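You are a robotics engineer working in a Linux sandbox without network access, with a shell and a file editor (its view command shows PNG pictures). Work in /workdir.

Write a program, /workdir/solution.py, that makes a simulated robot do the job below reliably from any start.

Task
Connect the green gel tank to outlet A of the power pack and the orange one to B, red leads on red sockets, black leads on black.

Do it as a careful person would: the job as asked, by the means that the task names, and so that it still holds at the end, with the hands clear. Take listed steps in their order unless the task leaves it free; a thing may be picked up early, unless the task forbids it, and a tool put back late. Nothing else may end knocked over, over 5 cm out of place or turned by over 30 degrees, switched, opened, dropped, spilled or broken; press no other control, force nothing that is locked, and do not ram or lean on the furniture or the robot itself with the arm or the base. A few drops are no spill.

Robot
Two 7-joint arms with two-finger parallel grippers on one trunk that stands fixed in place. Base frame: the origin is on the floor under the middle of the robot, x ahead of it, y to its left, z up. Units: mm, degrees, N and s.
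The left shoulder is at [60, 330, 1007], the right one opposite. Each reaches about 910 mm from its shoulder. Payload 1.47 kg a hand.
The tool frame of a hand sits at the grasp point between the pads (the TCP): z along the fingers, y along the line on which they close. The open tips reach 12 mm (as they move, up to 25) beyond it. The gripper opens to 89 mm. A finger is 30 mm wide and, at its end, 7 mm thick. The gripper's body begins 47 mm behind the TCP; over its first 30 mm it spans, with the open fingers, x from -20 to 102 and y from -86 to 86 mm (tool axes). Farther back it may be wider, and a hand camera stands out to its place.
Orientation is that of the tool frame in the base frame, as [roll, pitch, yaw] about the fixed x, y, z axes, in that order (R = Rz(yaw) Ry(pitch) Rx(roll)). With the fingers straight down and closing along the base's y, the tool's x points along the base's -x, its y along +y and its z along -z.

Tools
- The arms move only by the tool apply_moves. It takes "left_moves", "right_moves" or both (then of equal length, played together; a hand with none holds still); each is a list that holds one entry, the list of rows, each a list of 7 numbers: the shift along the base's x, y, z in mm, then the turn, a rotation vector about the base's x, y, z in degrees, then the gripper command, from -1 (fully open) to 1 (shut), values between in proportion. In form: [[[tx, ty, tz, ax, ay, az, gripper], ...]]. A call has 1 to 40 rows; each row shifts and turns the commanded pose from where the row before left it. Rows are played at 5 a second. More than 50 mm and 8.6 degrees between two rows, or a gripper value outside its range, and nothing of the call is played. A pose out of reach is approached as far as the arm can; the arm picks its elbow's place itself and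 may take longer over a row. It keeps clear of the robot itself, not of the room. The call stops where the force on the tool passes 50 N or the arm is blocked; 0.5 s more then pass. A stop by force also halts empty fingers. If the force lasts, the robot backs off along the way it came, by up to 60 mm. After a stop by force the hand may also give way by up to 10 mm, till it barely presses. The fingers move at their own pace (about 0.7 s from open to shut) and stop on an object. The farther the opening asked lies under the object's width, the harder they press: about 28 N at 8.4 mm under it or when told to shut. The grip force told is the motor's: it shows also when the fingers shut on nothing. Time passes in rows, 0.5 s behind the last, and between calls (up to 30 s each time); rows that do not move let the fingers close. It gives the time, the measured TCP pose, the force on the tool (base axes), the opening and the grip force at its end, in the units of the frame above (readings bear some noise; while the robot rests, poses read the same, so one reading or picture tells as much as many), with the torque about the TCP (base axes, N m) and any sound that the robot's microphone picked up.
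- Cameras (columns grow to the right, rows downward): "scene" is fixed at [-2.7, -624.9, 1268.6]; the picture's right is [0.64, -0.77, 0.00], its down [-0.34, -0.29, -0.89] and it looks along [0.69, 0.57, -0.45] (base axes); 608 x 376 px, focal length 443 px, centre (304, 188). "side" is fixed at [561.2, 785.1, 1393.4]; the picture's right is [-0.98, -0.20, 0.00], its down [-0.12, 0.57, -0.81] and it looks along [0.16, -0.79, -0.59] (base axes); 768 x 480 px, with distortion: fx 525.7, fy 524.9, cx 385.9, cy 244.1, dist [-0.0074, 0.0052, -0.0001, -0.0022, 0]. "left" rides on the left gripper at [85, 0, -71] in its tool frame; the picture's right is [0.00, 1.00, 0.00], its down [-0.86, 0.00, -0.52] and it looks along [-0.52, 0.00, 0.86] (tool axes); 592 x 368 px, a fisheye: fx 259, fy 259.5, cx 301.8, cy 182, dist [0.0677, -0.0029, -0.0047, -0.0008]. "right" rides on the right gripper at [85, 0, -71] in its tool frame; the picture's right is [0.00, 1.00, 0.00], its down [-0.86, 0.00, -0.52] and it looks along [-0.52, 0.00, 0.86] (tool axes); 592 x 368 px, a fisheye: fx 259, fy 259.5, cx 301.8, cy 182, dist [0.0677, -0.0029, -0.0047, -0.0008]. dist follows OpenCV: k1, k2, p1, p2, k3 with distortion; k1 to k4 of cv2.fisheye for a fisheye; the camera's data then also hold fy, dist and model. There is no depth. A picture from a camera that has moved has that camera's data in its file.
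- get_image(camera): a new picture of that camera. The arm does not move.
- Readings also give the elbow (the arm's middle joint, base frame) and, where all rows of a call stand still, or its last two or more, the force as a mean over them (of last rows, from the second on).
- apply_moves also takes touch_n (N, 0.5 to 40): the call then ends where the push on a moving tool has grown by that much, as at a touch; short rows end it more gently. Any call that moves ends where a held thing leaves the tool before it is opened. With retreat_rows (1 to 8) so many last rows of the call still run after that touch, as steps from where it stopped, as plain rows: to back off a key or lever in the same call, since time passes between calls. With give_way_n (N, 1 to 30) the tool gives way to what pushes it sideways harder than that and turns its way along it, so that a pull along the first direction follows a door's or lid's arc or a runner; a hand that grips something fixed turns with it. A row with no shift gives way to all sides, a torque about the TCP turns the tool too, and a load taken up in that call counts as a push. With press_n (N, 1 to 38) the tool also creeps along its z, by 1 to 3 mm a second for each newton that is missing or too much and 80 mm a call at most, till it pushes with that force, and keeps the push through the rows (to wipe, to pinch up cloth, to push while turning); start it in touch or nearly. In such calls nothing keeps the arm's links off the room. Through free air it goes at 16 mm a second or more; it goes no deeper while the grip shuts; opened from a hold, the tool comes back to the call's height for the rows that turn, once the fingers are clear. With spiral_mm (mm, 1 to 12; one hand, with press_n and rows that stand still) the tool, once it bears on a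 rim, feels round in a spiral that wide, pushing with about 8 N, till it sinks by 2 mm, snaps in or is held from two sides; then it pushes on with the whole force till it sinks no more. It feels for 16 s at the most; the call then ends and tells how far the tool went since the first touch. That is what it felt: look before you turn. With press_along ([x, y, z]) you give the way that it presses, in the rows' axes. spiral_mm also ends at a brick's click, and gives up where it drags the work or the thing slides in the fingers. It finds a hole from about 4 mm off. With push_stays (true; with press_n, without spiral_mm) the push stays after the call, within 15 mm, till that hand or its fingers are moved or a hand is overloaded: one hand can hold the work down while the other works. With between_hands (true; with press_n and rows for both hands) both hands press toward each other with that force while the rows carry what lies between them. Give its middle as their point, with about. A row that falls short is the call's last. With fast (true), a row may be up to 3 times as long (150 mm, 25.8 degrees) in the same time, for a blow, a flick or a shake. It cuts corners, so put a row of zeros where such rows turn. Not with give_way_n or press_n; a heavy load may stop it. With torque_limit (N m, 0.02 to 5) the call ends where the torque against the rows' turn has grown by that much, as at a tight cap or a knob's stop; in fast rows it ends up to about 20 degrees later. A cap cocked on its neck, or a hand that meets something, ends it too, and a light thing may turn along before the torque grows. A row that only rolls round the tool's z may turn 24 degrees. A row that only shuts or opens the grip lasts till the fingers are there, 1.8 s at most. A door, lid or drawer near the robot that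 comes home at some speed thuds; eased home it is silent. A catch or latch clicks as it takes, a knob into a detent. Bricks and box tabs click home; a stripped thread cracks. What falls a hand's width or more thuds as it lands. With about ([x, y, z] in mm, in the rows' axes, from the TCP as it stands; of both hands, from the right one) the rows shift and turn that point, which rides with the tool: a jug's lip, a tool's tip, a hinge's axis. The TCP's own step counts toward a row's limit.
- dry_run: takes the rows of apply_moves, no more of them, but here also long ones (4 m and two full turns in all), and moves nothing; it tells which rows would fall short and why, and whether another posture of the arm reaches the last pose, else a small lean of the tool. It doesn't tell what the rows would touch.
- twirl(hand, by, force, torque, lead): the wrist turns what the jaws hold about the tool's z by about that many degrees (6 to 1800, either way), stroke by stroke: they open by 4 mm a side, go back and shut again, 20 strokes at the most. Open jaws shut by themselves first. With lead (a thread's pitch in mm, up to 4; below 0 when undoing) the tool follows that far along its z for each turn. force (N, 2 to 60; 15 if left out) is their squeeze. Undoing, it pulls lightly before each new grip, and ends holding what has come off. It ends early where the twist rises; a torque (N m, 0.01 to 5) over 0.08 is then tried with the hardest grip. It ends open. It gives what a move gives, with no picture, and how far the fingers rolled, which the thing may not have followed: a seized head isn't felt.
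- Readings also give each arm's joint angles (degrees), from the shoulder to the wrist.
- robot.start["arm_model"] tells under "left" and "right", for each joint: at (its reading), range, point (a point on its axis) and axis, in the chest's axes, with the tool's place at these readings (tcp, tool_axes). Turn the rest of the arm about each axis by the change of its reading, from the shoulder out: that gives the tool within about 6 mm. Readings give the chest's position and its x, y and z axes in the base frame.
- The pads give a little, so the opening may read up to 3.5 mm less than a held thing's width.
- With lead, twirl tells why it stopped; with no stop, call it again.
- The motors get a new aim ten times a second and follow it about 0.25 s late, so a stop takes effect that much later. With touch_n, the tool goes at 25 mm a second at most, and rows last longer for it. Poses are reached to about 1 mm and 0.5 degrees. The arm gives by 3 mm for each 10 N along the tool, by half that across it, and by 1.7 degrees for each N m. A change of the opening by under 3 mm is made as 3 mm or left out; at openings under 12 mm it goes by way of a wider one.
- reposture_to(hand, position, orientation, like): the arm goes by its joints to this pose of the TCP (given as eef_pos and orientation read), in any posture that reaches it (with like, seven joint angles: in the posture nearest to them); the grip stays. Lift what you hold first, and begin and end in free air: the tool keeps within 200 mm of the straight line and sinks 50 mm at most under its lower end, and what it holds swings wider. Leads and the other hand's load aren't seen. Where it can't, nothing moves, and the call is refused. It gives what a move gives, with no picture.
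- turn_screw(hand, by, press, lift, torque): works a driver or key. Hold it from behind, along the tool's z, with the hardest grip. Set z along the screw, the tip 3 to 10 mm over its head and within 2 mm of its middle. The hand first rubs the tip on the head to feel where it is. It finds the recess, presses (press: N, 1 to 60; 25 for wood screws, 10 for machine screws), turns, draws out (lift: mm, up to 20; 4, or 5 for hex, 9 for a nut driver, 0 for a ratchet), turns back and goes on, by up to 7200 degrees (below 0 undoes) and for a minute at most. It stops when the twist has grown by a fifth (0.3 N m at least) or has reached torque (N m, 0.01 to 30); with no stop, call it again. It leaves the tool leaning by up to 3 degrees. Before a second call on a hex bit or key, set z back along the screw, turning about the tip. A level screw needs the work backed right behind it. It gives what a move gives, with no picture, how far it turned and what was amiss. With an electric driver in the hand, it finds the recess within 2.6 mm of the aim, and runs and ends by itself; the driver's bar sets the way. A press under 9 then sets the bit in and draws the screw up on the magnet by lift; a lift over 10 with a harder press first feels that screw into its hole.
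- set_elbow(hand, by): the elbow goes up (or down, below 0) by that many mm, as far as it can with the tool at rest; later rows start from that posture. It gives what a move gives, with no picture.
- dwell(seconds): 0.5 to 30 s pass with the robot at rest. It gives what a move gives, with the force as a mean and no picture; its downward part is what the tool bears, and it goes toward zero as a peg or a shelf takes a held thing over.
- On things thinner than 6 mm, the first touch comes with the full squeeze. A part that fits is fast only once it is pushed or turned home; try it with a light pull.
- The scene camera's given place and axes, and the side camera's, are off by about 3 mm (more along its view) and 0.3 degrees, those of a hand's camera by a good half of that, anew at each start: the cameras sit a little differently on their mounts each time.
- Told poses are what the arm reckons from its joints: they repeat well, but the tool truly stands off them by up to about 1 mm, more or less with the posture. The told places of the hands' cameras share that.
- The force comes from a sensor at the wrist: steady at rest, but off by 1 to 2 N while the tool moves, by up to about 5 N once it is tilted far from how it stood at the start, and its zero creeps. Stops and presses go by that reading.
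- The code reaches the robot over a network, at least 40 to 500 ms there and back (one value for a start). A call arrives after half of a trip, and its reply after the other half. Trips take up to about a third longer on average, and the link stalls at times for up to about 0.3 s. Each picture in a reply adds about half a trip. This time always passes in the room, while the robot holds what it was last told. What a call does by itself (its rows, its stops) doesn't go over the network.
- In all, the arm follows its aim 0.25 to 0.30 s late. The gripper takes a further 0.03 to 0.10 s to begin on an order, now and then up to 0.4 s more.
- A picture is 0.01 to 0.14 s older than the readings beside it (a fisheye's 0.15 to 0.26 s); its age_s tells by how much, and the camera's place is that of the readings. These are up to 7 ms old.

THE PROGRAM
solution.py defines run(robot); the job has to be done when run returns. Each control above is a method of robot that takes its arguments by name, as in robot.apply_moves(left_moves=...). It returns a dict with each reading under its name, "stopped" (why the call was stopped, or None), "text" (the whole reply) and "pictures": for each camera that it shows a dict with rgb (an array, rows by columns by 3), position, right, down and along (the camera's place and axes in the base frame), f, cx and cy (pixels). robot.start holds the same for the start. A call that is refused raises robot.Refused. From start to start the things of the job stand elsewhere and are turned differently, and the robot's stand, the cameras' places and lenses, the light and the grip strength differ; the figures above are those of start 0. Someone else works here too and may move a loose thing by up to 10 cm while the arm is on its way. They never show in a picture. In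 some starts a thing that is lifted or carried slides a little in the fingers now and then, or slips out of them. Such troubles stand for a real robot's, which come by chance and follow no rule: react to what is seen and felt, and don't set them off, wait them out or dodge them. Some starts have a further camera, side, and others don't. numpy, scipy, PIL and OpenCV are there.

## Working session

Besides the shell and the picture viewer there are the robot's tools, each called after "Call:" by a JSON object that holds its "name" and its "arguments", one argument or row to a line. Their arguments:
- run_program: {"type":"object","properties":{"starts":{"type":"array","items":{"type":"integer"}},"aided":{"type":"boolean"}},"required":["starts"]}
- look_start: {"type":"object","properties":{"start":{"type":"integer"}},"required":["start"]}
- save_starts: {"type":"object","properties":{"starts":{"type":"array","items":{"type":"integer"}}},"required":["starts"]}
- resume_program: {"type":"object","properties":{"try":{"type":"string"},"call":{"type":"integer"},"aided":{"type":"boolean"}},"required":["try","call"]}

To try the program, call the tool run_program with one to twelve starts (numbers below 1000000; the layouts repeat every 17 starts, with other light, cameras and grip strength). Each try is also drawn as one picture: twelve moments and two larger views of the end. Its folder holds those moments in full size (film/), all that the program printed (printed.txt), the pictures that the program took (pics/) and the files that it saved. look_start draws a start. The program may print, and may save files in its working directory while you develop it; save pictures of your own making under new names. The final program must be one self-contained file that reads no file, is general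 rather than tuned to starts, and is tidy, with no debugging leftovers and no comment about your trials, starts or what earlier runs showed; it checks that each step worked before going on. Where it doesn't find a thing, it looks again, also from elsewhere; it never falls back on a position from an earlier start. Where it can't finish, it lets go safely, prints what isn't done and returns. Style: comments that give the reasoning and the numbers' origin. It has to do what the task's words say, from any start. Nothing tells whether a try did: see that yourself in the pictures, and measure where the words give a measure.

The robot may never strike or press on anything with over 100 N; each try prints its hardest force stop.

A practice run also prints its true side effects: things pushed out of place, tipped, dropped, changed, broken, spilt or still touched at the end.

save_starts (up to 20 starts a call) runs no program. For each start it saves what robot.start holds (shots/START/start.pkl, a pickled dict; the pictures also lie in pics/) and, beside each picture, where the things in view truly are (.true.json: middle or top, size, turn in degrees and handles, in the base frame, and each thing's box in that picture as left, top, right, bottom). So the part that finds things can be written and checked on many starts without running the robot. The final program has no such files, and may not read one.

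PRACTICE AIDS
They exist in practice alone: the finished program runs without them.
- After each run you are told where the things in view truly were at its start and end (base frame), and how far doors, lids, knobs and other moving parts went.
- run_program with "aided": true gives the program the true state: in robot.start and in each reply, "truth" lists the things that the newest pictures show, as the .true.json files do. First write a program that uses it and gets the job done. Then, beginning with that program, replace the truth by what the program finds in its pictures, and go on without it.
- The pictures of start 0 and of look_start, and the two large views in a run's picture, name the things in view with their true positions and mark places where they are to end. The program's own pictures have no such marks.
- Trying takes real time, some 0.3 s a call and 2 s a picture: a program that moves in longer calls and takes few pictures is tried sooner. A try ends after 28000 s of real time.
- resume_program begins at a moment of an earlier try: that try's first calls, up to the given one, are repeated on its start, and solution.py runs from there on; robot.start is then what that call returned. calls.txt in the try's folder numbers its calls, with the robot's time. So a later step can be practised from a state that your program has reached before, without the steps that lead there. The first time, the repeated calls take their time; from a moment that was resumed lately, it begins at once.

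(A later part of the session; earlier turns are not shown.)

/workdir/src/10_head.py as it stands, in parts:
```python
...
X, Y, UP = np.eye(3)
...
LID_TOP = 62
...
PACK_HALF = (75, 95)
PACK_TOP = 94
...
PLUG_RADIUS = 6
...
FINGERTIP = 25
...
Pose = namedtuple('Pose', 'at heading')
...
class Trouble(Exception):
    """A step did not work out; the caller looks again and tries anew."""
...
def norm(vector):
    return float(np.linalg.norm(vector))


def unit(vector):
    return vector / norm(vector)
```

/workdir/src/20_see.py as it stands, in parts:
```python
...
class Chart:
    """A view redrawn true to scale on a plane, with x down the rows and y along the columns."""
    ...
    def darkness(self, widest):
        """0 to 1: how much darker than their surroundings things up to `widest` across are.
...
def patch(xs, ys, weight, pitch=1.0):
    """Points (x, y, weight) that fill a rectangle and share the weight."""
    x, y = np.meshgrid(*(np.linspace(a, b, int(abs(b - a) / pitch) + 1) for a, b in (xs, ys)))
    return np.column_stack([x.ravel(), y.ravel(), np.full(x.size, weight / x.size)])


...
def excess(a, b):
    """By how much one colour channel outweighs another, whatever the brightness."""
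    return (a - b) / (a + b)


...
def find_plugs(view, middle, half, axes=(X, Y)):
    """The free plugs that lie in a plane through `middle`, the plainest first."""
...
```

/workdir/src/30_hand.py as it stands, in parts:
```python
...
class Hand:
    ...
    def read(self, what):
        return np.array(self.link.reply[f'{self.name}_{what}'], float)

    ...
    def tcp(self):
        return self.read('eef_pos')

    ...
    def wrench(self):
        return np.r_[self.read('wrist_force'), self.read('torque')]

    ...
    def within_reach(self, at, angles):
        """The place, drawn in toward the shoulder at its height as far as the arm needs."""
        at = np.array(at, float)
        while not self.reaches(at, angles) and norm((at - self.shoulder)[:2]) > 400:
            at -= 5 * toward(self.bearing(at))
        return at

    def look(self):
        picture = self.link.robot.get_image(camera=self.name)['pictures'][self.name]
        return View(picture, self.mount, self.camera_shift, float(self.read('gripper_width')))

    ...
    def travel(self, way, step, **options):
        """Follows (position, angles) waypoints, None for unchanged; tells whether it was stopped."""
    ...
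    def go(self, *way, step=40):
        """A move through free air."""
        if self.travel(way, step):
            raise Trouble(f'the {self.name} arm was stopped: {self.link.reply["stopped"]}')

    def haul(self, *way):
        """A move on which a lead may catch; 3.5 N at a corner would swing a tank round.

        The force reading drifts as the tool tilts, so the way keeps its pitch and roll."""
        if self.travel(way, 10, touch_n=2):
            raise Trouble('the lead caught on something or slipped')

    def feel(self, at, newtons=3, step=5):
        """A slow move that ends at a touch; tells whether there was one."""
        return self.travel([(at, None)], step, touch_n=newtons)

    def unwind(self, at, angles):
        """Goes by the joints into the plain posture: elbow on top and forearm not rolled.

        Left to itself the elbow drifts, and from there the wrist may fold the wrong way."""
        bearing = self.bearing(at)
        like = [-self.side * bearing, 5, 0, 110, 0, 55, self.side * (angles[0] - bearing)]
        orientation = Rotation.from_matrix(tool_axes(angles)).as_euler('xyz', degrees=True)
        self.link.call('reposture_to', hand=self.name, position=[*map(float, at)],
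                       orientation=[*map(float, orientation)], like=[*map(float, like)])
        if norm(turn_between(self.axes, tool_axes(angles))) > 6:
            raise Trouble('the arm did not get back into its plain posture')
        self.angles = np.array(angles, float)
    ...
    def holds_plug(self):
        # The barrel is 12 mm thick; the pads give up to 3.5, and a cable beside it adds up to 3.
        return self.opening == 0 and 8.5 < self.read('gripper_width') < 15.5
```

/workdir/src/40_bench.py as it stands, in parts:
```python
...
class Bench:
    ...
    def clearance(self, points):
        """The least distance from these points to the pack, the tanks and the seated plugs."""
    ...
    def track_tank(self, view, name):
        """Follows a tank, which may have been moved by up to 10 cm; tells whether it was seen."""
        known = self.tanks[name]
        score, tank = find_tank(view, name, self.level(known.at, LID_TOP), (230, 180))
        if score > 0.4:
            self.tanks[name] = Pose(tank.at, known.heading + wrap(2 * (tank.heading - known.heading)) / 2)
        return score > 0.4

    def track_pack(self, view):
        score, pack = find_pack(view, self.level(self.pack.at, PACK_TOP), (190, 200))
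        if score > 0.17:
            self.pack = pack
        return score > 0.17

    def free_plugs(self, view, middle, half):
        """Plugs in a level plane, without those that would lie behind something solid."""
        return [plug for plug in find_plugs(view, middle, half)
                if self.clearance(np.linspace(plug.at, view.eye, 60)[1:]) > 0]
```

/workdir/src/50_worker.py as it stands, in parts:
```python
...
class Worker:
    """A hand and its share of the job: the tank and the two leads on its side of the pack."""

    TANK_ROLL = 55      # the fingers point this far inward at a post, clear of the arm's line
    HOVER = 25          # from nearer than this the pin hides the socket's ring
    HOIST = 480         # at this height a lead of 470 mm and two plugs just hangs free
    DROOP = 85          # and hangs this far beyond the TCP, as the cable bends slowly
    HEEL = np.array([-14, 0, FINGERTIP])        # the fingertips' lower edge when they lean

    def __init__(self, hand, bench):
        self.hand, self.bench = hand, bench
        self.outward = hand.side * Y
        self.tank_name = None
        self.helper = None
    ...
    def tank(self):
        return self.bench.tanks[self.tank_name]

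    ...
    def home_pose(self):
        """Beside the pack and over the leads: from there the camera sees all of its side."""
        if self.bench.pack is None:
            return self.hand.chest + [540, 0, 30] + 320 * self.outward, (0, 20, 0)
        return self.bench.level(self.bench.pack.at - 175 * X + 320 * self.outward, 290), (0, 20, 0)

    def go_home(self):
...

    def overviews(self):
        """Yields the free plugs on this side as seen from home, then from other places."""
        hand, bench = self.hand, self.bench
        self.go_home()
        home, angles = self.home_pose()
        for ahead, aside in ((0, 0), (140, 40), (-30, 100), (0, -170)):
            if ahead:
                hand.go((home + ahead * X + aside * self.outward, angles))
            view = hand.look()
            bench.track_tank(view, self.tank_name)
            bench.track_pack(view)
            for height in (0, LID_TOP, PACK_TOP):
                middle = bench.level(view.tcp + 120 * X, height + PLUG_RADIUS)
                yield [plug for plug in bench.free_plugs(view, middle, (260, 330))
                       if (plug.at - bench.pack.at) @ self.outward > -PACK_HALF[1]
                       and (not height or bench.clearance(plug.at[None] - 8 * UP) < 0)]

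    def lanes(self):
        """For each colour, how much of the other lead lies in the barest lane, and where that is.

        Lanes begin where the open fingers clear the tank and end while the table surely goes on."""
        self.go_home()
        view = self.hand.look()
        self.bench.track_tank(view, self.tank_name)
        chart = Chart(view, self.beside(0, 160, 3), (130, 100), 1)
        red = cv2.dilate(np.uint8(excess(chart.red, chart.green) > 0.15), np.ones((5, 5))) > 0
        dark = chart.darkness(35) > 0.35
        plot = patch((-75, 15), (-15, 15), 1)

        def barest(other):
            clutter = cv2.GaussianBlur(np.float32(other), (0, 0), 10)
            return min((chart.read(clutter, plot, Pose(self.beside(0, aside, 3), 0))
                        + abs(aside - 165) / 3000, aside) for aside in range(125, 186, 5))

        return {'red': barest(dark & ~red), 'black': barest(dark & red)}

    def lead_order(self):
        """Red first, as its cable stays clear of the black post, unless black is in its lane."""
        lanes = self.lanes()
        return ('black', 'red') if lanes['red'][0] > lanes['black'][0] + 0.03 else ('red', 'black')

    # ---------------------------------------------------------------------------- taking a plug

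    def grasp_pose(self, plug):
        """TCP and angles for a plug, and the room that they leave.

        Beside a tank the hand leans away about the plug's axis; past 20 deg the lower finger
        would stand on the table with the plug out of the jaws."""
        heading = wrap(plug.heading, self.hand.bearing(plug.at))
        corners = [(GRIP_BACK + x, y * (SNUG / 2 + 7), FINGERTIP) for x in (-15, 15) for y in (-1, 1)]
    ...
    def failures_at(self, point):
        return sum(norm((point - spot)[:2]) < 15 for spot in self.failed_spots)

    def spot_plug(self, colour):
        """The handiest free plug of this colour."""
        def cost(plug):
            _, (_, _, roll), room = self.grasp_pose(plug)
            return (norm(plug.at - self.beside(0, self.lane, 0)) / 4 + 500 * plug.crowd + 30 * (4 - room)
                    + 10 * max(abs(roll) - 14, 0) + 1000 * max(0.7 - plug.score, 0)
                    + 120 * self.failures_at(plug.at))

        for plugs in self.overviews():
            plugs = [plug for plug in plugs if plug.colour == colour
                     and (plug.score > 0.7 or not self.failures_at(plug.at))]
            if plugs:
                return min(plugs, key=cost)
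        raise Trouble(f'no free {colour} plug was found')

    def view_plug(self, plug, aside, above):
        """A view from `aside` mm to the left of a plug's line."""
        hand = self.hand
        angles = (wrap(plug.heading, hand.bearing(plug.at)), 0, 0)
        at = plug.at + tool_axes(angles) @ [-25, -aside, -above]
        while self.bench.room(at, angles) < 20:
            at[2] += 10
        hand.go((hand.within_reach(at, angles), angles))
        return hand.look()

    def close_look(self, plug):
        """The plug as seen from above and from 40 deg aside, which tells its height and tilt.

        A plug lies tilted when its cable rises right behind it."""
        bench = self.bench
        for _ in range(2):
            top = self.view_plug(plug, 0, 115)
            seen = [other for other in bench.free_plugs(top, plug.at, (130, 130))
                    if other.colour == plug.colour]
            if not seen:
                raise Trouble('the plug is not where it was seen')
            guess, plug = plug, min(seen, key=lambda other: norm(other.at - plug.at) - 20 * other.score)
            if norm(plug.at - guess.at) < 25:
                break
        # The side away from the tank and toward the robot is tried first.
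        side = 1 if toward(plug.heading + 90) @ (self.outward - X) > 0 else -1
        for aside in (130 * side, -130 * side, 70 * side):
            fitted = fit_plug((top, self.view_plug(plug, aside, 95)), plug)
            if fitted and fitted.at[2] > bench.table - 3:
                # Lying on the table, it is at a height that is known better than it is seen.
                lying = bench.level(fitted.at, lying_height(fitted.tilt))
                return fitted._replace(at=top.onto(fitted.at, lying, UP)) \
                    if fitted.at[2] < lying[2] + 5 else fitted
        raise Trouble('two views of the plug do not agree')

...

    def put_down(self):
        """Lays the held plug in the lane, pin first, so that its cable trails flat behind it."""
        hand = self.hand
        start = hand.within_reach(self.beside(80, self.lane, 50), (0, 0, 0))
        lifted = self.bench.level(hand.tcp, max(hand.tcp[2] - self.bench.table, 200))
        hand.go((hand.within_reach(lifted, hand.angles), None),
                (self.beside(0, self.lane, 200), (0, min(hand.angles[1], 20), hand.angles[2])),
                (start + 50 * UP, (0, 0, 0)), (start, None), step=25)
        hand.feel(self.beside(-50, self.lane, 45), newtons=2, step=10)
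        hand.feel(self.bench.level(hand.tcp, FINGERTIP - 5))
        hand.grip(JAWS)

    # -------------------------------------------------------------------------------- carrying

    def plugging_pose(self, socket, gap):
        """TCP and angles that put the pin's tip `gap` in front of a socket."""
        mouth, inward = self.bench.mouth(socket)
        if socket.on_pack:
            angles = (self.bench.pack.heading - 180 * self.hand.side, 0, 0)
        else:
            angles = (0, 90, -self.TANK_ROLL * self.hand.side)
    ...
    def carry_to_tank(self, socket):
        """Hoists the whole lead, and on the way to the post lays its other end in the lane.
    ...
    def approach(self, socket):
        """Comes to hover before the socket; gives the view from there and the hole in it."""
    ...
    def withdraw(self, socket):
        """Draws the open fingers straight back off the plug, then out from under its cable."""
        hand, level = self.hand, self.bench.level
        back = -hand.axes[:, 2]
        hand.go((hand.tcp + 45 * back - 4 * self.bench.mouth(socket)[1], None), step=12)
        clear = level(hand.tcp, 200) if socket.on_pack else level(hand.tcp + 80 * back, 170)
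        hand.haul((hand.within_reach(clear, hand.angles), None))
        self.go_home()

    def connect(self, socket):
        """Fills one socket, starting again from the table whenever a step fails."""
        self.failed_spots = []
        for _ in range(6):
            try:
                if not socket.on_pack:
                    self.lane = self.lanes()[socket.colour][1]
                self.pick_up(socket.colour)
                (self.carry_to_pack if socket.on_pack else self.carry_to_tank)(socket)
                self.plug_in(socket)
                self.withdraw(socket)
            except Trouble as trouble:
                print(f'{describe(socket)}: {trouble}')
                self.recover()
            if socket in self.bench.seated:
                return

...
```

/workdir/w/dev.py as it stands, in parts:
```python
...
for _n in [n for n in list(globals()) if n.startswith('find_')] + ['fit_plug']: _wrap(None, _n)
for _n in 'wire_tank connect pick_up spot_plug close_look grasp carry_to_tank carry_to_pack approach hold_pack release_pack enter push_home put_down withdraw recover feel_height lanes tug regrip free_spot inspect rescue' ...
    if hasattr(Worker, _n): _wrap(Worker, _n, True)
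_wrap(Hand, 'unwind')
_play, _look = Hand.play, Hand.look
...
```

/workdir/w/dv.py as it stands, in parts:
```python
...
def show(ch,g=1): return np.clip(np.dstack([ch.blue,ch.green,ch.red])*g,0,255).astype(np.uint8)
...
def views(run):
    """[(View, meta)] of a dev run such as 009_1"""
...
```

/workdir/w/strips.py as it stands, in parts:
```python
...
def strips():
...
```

```bash
cd /workdir && ls w runs shots; cat w/ev.py; cat w/lg.py; cat w/vm.py; cat w/res.py; cat w/dv.py; cat w/strips.py; nproc; free -g
```

```text
runs:
002_start0
003_start0
004_start0
005_start0
006_start0
007_start3
008_start1
008_start10
008_start11
008_start12
008_start14
008_start15
008_start16
008_start2
008_start4
008_start6
008_start7
008_start9
009_start1
009_start10
009_start12
009_start2
010_start1
011_start0
011_start1
011_start10
011_start12
011_start13
011_start2
012_start0
012_start12
012_start13
012_start2

shots:
0
1
10
11
12
13
14
15
16
2
3
4
5
6
7
8
9

w:
arm0.py
dev.py
dv.py
ev.py
extra.py
geo.py
ins.py
kin.py
lg.py
m.png
mont.py
mot.py
o.txt
ov.py
ov_left0.png
ov_left1.png
ov_right0.png
ov_right1.png
ov_scene0.png
ov_scene1.png
pk.py
pm.py
push.py
res.py
src_009
src_011
strips.py
t1.py
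t10.py
t2.py
t3.py
t4.py
t5.py
t6.py
t7.py
t8.py
t9.py
tip2.py
tip3.py
vm.py
x1.py
import sys,re
# ev.py RUN_START... : steps and troubles with call numbers
for r in sys.argv[1:]:
    out=[]
    for l in open(f'/workdir/runs/{r.replace("_","_start")}/log.txt'):
        m=re.search(r'> connect \w+ \((\w)\w+ (\w)\w+ (\w+)\) call (\d+)',l)
        if m: out.append(f"|{m[1]}{m[2]}{'P' if m[3]=='True' else 'T'}@{m[4]}")
        m=re.search(r"!! (\w+) \w+\(.(.{0,28}).* at (\d+)",l)
        if m: out.append(f'{m[1]}:{m[2]}@{m[3]};')
        if 'spiral_mm' in l: out.append('spiral@'+l.split()[0])
        m=re.search(r'> (tug|regrip|rescue) .*call (\d+)',l)
        if m: out.append(m[1]+'@'+m[2])
        if l.startswith('real'): out.append(l.strip())
    print(r,' '.join(out))
import sys,re
# lg.py RUN_START first last : compact log lines between calls
L=open(f'/workdir/runs/{sys.argv[1].replace("_","_start")}/log.txt').read().split('\n');a,b=int(sys.argv[2]),int(sys.argv[3]);c=0
W=int(sys.argv[4]) if len(sys.argv)>4 else 150
for l in L:
    m=re.search(r'^ *m(\d+) |call (\d+)$',l)
    if m: c=int(m.group(1) or m.group(2))
    if a<=c<=b and 'go_home' not in l:
        l=re.sub(r' +',' ',l.strip()).replace('[ ','[').replace(' ]',']').replace('hand): the force on the tool changed by as much as','TOUCH').replace('hand): ','')
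        print(l[:W])
import sys,pickle,glob,cv2,numpy as np
sys.path.insert(0,'/workdir/w')
from mont import mont
# vm.py cols scale RUN_START:n,n,...
ims=[]
for a in sys.argv[3:]:
    r,ns=a.split(':');d='/workdir/runs/'+r.replace('_','_start');F=[f for f in sorted(glob.glob(d+'/pics/*.png'),key=lambda f:int(f.split('/')[-1].split('_')[0])) if not f.split('/')[-1].startswith('000') and ('left' in f or 'right' in f)]
    for n in ns.split(','):
        im=cv2.imread(F[int(n)-1]);cv2.putText(im,f'{r} v{n}',(5,15),0,0.5,(0,255,255),1);ims.append(im)
mont(ims,'/workdir/w/m.png',int(sys.argv[1]),float(sys.argv[2]),1.2)
# res.py RUN_START CALL 'python using W (workers), bench' -> dev build that goes on from that call's saved state
import sys,pickle,subprocess
st=pickle.load(open('/workdir/runs/'+sys.argv[1].replace('_','_start')+'/states.pkl','rb'))[int(sys.argv[2])]
code='\n'.join('    '+l for l in sys.argv[3].split('\n'))
open('/workdir/w/extra.py','w').write(f"\ndef _run(robot):\n    _S['calls'] = {sys.argv[2]}\n    W, bench = _restore(robot, {st!r})\n{code}\n")
subprocess.run(['/workdir/mk.sh','w/extra.py'])
import sys,pickle,glob,numpy as np,cv2,time
exec(open('/workdir/src/10_head.py').read()+open('/workdir/src/20_see.py').read())
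def mount_of(s,h):
    p=s['pictures'][h];R=Rotation.from_euler('xyz',s[h+'_orientation'],degrees=True).as_matrix()
    return R.T@(p['position']-np.array(s[h+'_eef_pos'])),R.T@np.column_stack([p[k] for k in('right','down','along')])
def view(f,w):
    r=pickle.load(open(f,'rb'));h=list(r['pictures'])[0];st=int(f.split('_start')[1].split('/')[0])%17
    return View(r['pictures'][h],mount_of(pickle.load(open(f'/workdir/shots/{st}/start.pkl','rb')),h),np.zeros(3),w),r['truth']
def show(ch,g=1): return np.clip(np.dstack([ch.blue,ch.green,ch.red])*g,0,255).astype(np.uint8)
import json
def views(run):
    """[(View, meta)] of a dev run such as 009_1"""
    d='/workdir/runs/'+run.replace('_','_start');M=pickle.load(open(d+'/views.pkl','rb'))
    F=[f for f in sorted(glob.glob(d+'/pics/*.png'),key=lambda f:int(f.split('/')[-1].split('_')[0])) if not f.split('/')[-1].startswith('000') and ('left' in f or 'right' in f)]
    F=F[len(F)-len(M):]
    def get(n):
        m=M[n-1];f=F[n-1];p=json.load(open(f[:-4]+'.json'));p['rgb']=cv2.imread(f)[:,:,::-1]
        return View(p,m['mount'],m['shift'],m['width']),m
    return get,M
import sys; sys.path.insert(0,'/workdir/w')
from dv import *
def strips():
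    out=[]
    for s in (1,2,4,6,7,9,11,14,15,16):
        for h,sd in (('left',1),('right',-1)):
            if not glob.glob(f'/workdir/runs/008_start{s}/{h}_survey.pkl'): continue
            v,T=view(f'/workdir/runs/008_start{s}/{h}_survey.pkl',89)
            tk=[t for t in T if 'tank' in t['name']]; t=max(tk,key=lambda t:t['centre'][1]*sd)
            out.append((f'{s}{h[0]}',v,np.array(t['centre']),sd))
    for r in ('011_0','011_13','011_10','011_12'):
        get,M=views(r)
        for n,sd in ((5,1),(6,-1)):
            v,m=get(n); tk=[t for t in m['truth'] if 'tank' in t['name']]; t=max(tk,key=lambda t:t['centre'][1]*sd)
            out.append((r[4:]+m['hand'][0],v,np.array(t['centre']),sd))
    return out
if __name__=='__main__':
    ims=[]
    for name,v,c,sd in strips():
        ch=Chart(v,[c[0]+70,c[1]+sd*190,743],(220,160),1.6)
        im=np.ascontiguousarray(show(ch,1.2)[::-1,::-1]); cv2.putText(im,name,(3,14),0,.5,(0,255,255),1); ims.append(im)
    while len(ims)<28: ims.append(ims[0]*0)
    cv2.imwrite('/workdir/w/m.png',np.vstack([np.hstack(ims[i:i+7]) for i in range(0,28,7)]))
2
               total        used        free      shared  buff/cache   available
Mem:               3           0           3           0           0           3
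Swap:              0           0           0
```

```bash
cd /workdir && python3 w/strips.py && cat w/src_011/50_worker.py | sed -n 236,265p
```

```text
        if socket.on_pack:
            angles = (self.bench.pack.heading - 180 * self.hand.side, 0, 0)
        else:
            angles = (0, 90, -self.TANK_ROLL * self.hand.side)
        return mouth - gap * inward - tool_axes(angles) @ self.hand.tip, angles

    def carry_to_tank(self, socket):
        hand, (at, angles) = self.hand, self.plugging_pose(socket, 70)
        lifted = self.bench.level(hand.tcp, max(hand.tcp[2] - self.bench.table, 140))
        beside = self.bench.level(at + 110 * self.outward, 180)
        # Rolling first keeps the tool off the forearm's line, where the wrist would flip.
        hand.go((lifted, None), ((lifted + beside) / 2, (0, 20, angles[2])),
                (beside, (0, 80, angles[2])), (at, angles), step=25)

    def carry_to_pack(self, socket):
        """The cable lies in a bight at the tank's far corner, and a low pull would draw it under
        the lid's rim.  So it is lifted from above that corner and crosses the tank hanging."""
        hand, level = self.hand, self.bench.level
        corner = self.tank.at + (TANK_HALF[0] + 10) * X + (TANK_HALF[1] + 60) * self.outward
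        front = self.tank.at - 90 * X + (TANK_HALF[1] + 20) * self.outward
        # Pitched, the hand reaches 140 mm farther.  At 330 mm the 470 mm cable hangs free.
        hand.go((level(hand.tcp, max(hand.tcp[2] - self.bench.table, 150)), None),
                (level(corner, 170), (0, 40, 0)), step=25)
        hand.haul((level(corner, 330), None), (level(front, 330), None))
        hand.go((None, (0, 0, 0)))
        at, angles = self.plugging_pose(socket, 55)
        hand.haul((level(front, 320), (angles[0] * 0.75, 0, 0)), (level(at, 190), angles))

    def approach(self, socket):
        """Comes to hover before the socket; gives the view from there and the hole in it."""
```

View /workdir/w/m.png

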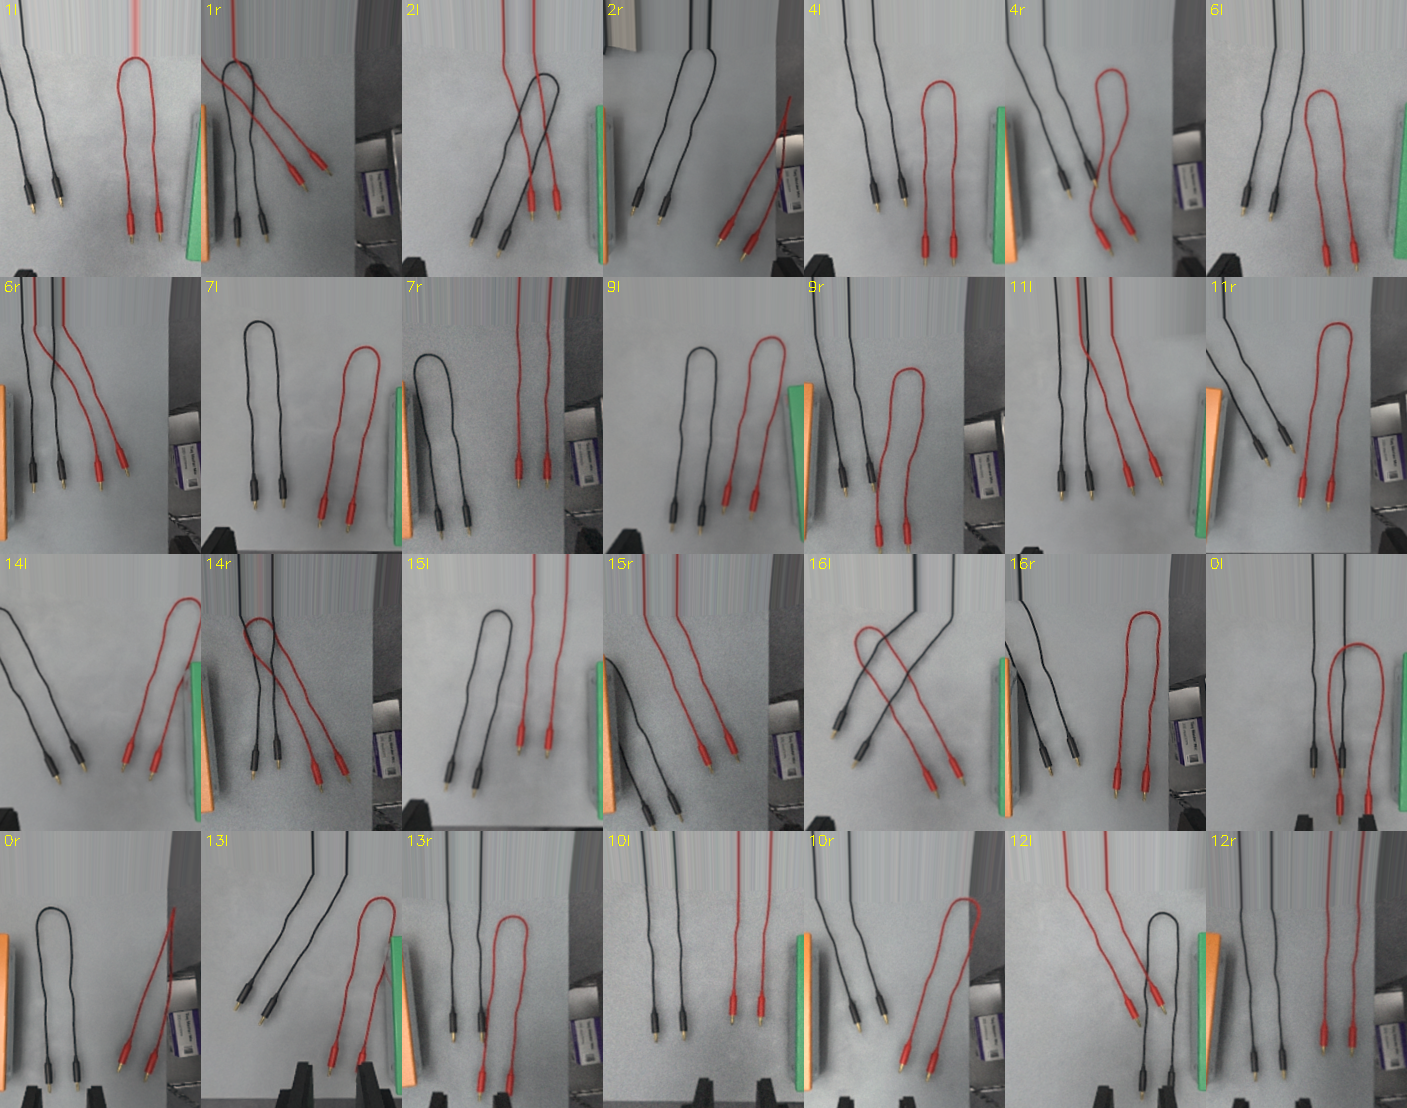

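```bash
cd /workdir && cat > w/t11.py <<'E'
import sys; sys.path.insert(0,'/workdir/w')
from strips import *
ims=[]
for name,v,c,sd in strips():
    if name not in '1r 2l 6r 11l 14r 16l 0l 12l'.split(): continue
    ch=Chart(v,[c[0]+110,c[1]+sd*170,743],(150,105),0.6)
    im=np.ascontiguousarray(show(ch,1.3)[::-1,::-1]); cv2.putText(im,name,(3,14),0,.5,(0,255,255),1); ims.append(im)
cv2.imwrite('/workdir/w/m.png',np.vstack([np.hstack(ims[i:i+4]) for i in range(0,8,4)]))
E
python3 w/t11.py
```

```text
(no output)
```

View /workdir/w/m.png

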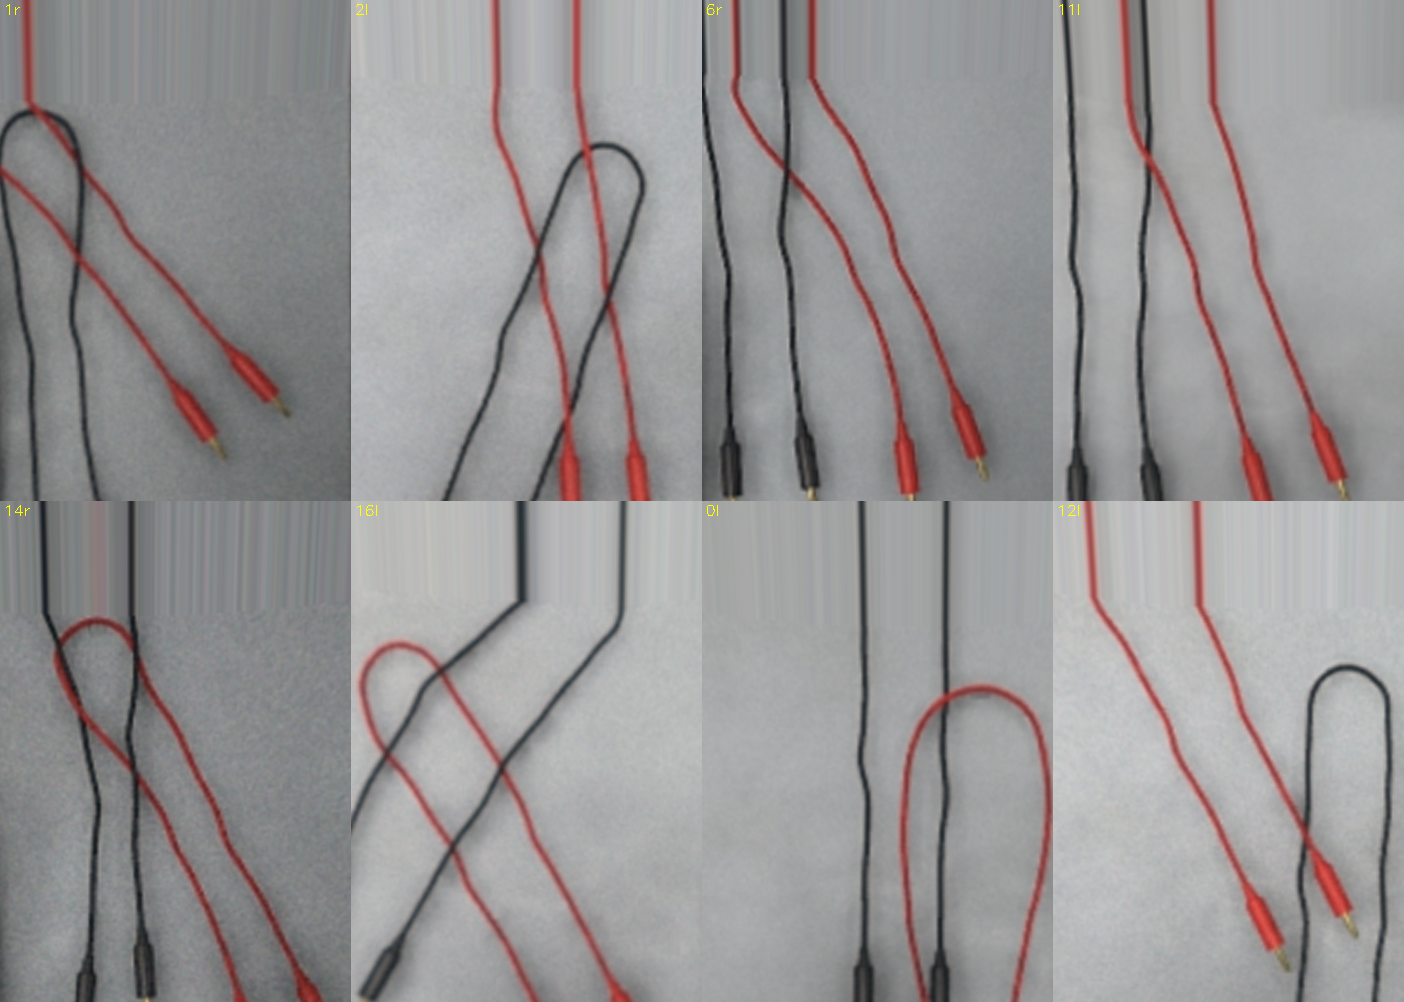

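```bash
cd /workdir && cat > w/t11.py <<'E'
import sys; sys.path.insert(0,'/workdir/w')
from strips import *
S=[s for s in strips() if s[0] in '1r 2l 6r 11l 14r 16l 4r 9r'.split()]
for r in ('011_0','011_1','011_2','011_13','011_10','011_12','012_12','012_0'):
    get,M=views(r)
    for n,sd in ((3,1),(4,-1)):
        v,m=get(n); tk=[t for t in m['truth'] if 'tank' in t['name']]; t=max(tk,key=lambda t:t['centre'][1]*sd)
        S.append((r[4:]+m['hand'][0]+'*',v,np.array(t['centre']),sd))
ims=[]
for name,v,c,sd in S:
    mid=[c[0]+90,c[1]+sd*180,743]
    ch=Chart(v,mid,(240,140),1)
    d=ch.darkness(35)
    lead=d>0.27
    red=excess(ch.red,ch.green)>0.3*d
    im=show(ch,1.0)//2
    out=[]
    P=[p for p in find_plugs(v,np.array(mid)+3*UP,(240,140)) if p.score>0.55]
    for col,mask,rgb in (('red',lead&red,(0,0,255)),('black',lead&~red,(255,200,0))):
        lab=cv2.connectedComponents(np.uint8(mask))[1]
        L=[lab[tuple(np.int32(ch.half+(p.at-ch.middle)[:2]))] for p in P if p.colour==col]
        im[mask]=rgb; out.append((col,[int(l) for l in L]))
    print(name,out)
    im=np.ascontiguousarray(im[::-1,::-1]); cv2.putText(im,name,(3,24),0,.8,(0,255,255),2); ims.append(im)
cv2.imwrite('/workdir/w/m.png',cv2.resize(np.vstack([np.hstack(ims[i:i+8]) for i in range(0,24,8)]),None,fx=.7,fy=.7,interpolation=cv2.INTER_AREA))
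E
python3 w/t11.py
```

```text
1r [('red', [3, 2]), ('black', [2, 5])]
2l [('red', [1, 2]), ('black', [2, 1])]
4r [('red', [4, 2]), ('black', [7, 8])]
6r [('red', [5, 4]), ('black', [5, 7])]
9r [('red', [1, 1]), ('black', [6, 11])]
11l [('red', [2, 1]), ('black', [2, 5])]
14r [('red', [4, 5]), ('black', [12, 13])]
16l [('red', [2, 1]), ('black', [4, 3])]
0l* [('red', [1]), ('black', [2])]
0r* [('red', []), ('black', [4])]
1l* [('red', [1, 1]), ('black', [5, 6])]
1r* [('red', [10, 5]), ('black', [8, 10])]
2l* [('red', [1]), ('black', [])]
2r* [('red', []), ('black', [6])]
13l* [('red', [1]), ('black', [3, 3])]
13r* [('red', [1]), ('black', [5])]
10l* [('red', [1]), ('black', [3])]
10r* [('red', []), ('black', [8])]
12l* [('red', [1]), ('black', [2])]
12r* [('red', [1]), ('black', [4])]
12l* [('red', [1]), ('black', [2])]
12r* [('red', [1]), ('black', [3])]
0l* [('red', [1]), ('black', [2])]
0r* [('red', []), ('black', [3])]
```

View /workdir/w/m.png

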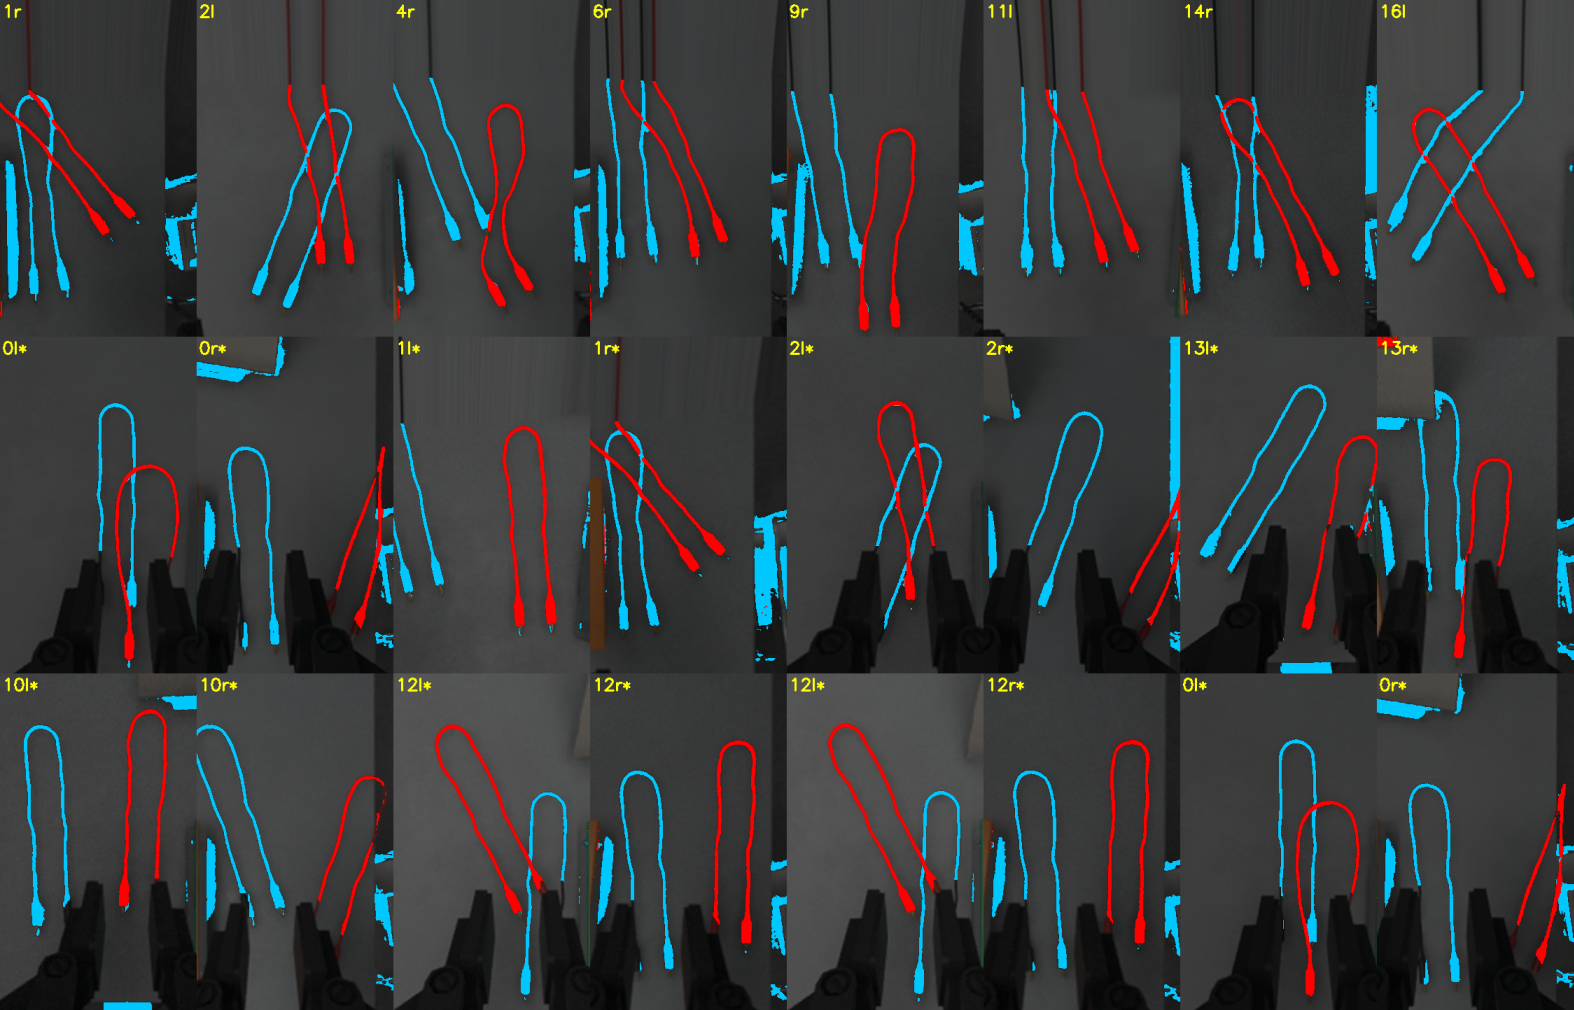

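```bash
cd /workdir
python3 - <<'E'
import re
p='/workdir/src/50_worker.py'; s=open(p).read()
def rep(a,b):
    global s
    assert s.count(a)==1,(s.count(a),a)
    s=s.replace(a,b)
def between(a,b,new):
    global s
    i=s.index(a); j=s.index(b,i)
    s=s[:i]+new+s[j:]
between("    HOIST = 480","    HEEL =","")
between("    def overviews(self):","    # ---------------------------------------------------------------------------- taking a plug",'''    def overviews(self):
        """Yields views of this side: from home, then from other places."""
        self.go_home()
        home, angles = self.home_pose()
        for ahead, aside in ((0, 0), (140, 40), (-30, 100), (10, -170)):
            if ahead:
                self.hand.go((home + ahead * X + aside * self.outward, angles))
            view = self.hand.look()
            self.bench.track_tank(view, self.tank_name)
            self.bench.track_pack(view)
            yield view

    def plugs_in(self, view, height):
        """The free plugs on this side that lie on the table (height 0), a lid or the pack."""
        bench = self.bench
        middle = bench.level(view.tcp + 120 * X, height + PLUG_RADIUS)
        return [plug for plug in bench.free_plugs(view, middle, (260, 330))
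                if (plug.at - bench.pack.at) @ self.outward > -PACK_HALF[1]
                and (not height or bench.clearance(plug.at[None] - 8 * UP) < 0)]

    def barest_lane(self, view, colour):
        """How far beside the tank's middle the least of the other colour's lead lies.

        Lanes begin where the open fingers clear the tank and end while the table surely goes on."""
        chart = Chart(view, self.beside(0, 160, 3), (130, 100), 1)
        red = cv2.dilate(np.uint8(excess(chart.red, chart.green) > 0.15), np.ones((5, 5))) > 0
        other = (chart.darkness(35) > 0.35) & (red != (colour == 'red'))
        clutter, plot = cv2.GaussianBlur(np.float32(other), (0, 0), 10), patch((-75, 15), (-15, 15), 1)
        return min(range(125, 186, 5), key=lambda aside: abs(aside - 165) / 3000
                   + chart.read(clutter, plot, Pose(self.beside(0, aside, 3), 0)))

    def lead_order(self):
        """The lead next to the tank goes first, so that the other is not drawn across it."""
        plugs = [plug for plug in self.plugs_in(next(self.overviews()), 0) if plug.score > 0.6]
        inner = min(plugs, key=lambda plug: plug.at @ self.outward, default=None)
        return ('black', 'red') if inner and inner.colour == 'black' else ('red', 'black')

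''')
between("    def spot_plug(self, colour):","    def view_plug(",'''    def spot_plug(self, colour):
        """The handiest free plug of this colour.

        The lead's other plug gets dragged a little, so the one that is left should be the one with
        more room: farther from the tank, and from the table's edge beyond."""
        def cost(plug):
            _, (_, _, roll), room = self.grasp_pose(plug)
            return (-abs((plug.at - self.tank.at) @ self.outward - 190) + 500 * plug.crowd
                    + 30 * (4 - room) + 10 * max(abs(roll) - 14, 0)
                    + 1000 * max(0.7 - plug.score, 0) + 120 * self.failures_at(plug.at))

        for count, view in enumerate(self.overviews()):
            if not count:
                self.lane = self.barest_lane(view, colour)
            for height in (0, LID_TOP, PACK_TOP):
                plugs = [plug for plug in self.plugs_in(view, height) if plug.colour == colour
                         and (plug.score > 0.7 or not self.failures_at(plug.at))]
                if plugs:
                    return min(plugs, key=cost)
        raise Trouble(f'no free {colour} plug was found')

''')
rep('''            if fitted and fitted.at[2] > bench.table - 3:
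''','''            if fitted and fitted.at[2] > bench.table - 3:
                # A cable that sinks to the table makes a level plug read up to 5 deg low.
                fitted = fitted._replace(tilt=0) if -9 < fitted.tilt < 3.5 else fitted
''')
between("    def put_down(self):","    # -------------------------------------------------------------------------------- carrying",'''    def put_down(self):
        """Lays the held plug in the lane, pin first, so that its cable trails flat behind it.

        If the lead catches on the way, the plug is laid down where it is."""
        hand, level = self.hand, self.bench.level
        start = hand.within_reach(self.beside(80, self.lane, 50), (0, 0, 0))
        lifted = hand.within_reach(level(hand.tcp, max(hand.tcp[2] - self.bench.table, 170)), hand.angles)
        if hand.haul((lifted, None),
                     (self.beside(0, self.lane, 170), (0, min(hand.angles[1], 20), hand.angles[2])),
                     (start + 50 * UP, (0, 0, 0))):
            hand.feel(start, step=10)
            hand.feel(self.beside(-50, self.lane, 45), newtons=2.5, step=10)
        else:
            hand.go((None, (hand.angles[0], 0, 0)))
        hand.feel(level(hand.tcp, FINGERTIP - 5))

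''')
between("    def carry_to_tank(self, socket):","    def approach(self, socket):",'''    def carry_to_tank(self, socket):
        hand, (at, angles) = self.hand, self.plugging_pose(socket, 70)
        lifted = self.bench.level(hand.tcp, max(hand.tcp[2] - self.bench.table, 140))
        beside = self.bench.level(at + 110 * self.outward, 180)
        # Rolling first keeps the tool off the forearm's line, where the wrist would flip.
        hand.go((hand.within_reach(lifted, hand.angles), None),
                ((lifted + beside) / 2, (0, 20, angles[2])), (beside, (0, 80, angles[2])),
                (at, angles), step=25)

    def carry_to_pack(self, socket):
        """Lifts the lead until it hangs free, and brings it across the tank.

        Its slack lies round a corner of the tank and may catch under the lid's rim.  It comes off
        when lifted from beyond that corner, so the corners are tried in turn."""
        hand, level = self.hand, self.bench.level
        front = self.beside(-90, 75, 340)
        # Pitched, the hand reaches 140 mm farther.
        hand.go((level(hand.tcp, max(hand.tcp[2] - self.bench.table, 110)) + 30 * X, None),
                (self.beside(100, 130, 190), (0, 45, 0)), step=25)
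        for ahead, aside in ((120, 130), (150, -70), (-150, 130)):
            low, high = (hand.within_reach(self.beside(ahead, aside, height), hand.angles)
                         for height in (200, 370))
            if hand.haul((low, None), (high, None), (front, None)):
                break
            # Toward the post the cable goes slack.
            hand.go((level((3 * hand.tcp + self.tank.at) / 4, 210), None), step=15)
        else:
            raise Trouble('the lead stays caught')
        hand.go((None, (0, 0, 0)))
        at, angles = self.plugging_pose(socket, 55)
        if not hand.haul((front - 20 * UP, (angles[0] * 0.75, 0, 0)),
                         (hand.within_reach(level(at, 190), angles), angles)):
            raise Trouble('the lead caught on the way to the pack')

''')
rep('''        hand.haul((hand.within_reach(clear, hand.angles), None))
''','''        if not hand.haul((hand.within_reach(clear, hand.angles), None)):
            raise Trouble('a lead hangs on the fingers')
''')
rep('''                if not socket.on_pack:
                    self.lane = self.lanes()[socket.colour][1]
''','')
open(p,'w').write(s)

p='/workdir/src/30_hand.py'; s=open(p).read()
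between("    def haul(self, *way):","    def feel(",'''    def haul(self, *way):
        """A move on which a lead may catch; tells whether it got through.

        3.5 N at a corner would swing a tank round, and the reading drifts by half of that.  So a
        real pull is told by its easing when the hand gives way."""
        holding = self.holds_plug()
        for goal in way:
            for _ in range(8):
                before = self.wrench[:3]
                if not self.travel([goal], 10, touch_n=2):
                    break
                if holding and not self.holds_plug():
                    raise Trouble('the plug has slipped out')
                pull = self.wrench[:3]
                self.go((self.tcp + 12 * unit(pull - before), None))
                if norm(self.wrench[:3] - pull) > 0.9:
                    return False
            else:
                return False
        return True

''')
open(p,'w').write(s)
E
sed -i "s/for _n in 'wire_tank connect/for _n in 'wire_tank lead_order connect/; s/^_wrap(Hand, 'unwind')/_wrap(Hand, 'unwind'); _wrap(Hand, 'haul'); _wrap(Worker, 'barest_lane')/" w/dev.py
./mk.sh; grep -n "def recover" -A14 src/50_worker.py
```

```text
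1315 solution.py
476:    def recover(self):
477-        hand = self.hand
478-        try:
479-            if hand.holds_plug():
480-                self.put_down()
481-            hand.grip(JAWS)
482-            hand.go((hand.within_reach(hand.tcp - 50 * hand.axes[:, 2], hand.angles), None), step=15)
483-            self.go_home()
484-        except Trouble as trouble:
485-            print(f'While clearing the {hand.name} hand: {trouble}')
486-
487-    def wire_tank(self):
488-        for colour in self.lead_order():
489-            post, outlet = (Socket(self.tank_name, colour, on_pack) for on_pack in (False, True))
490-            if post not in self.bench.seated:
```

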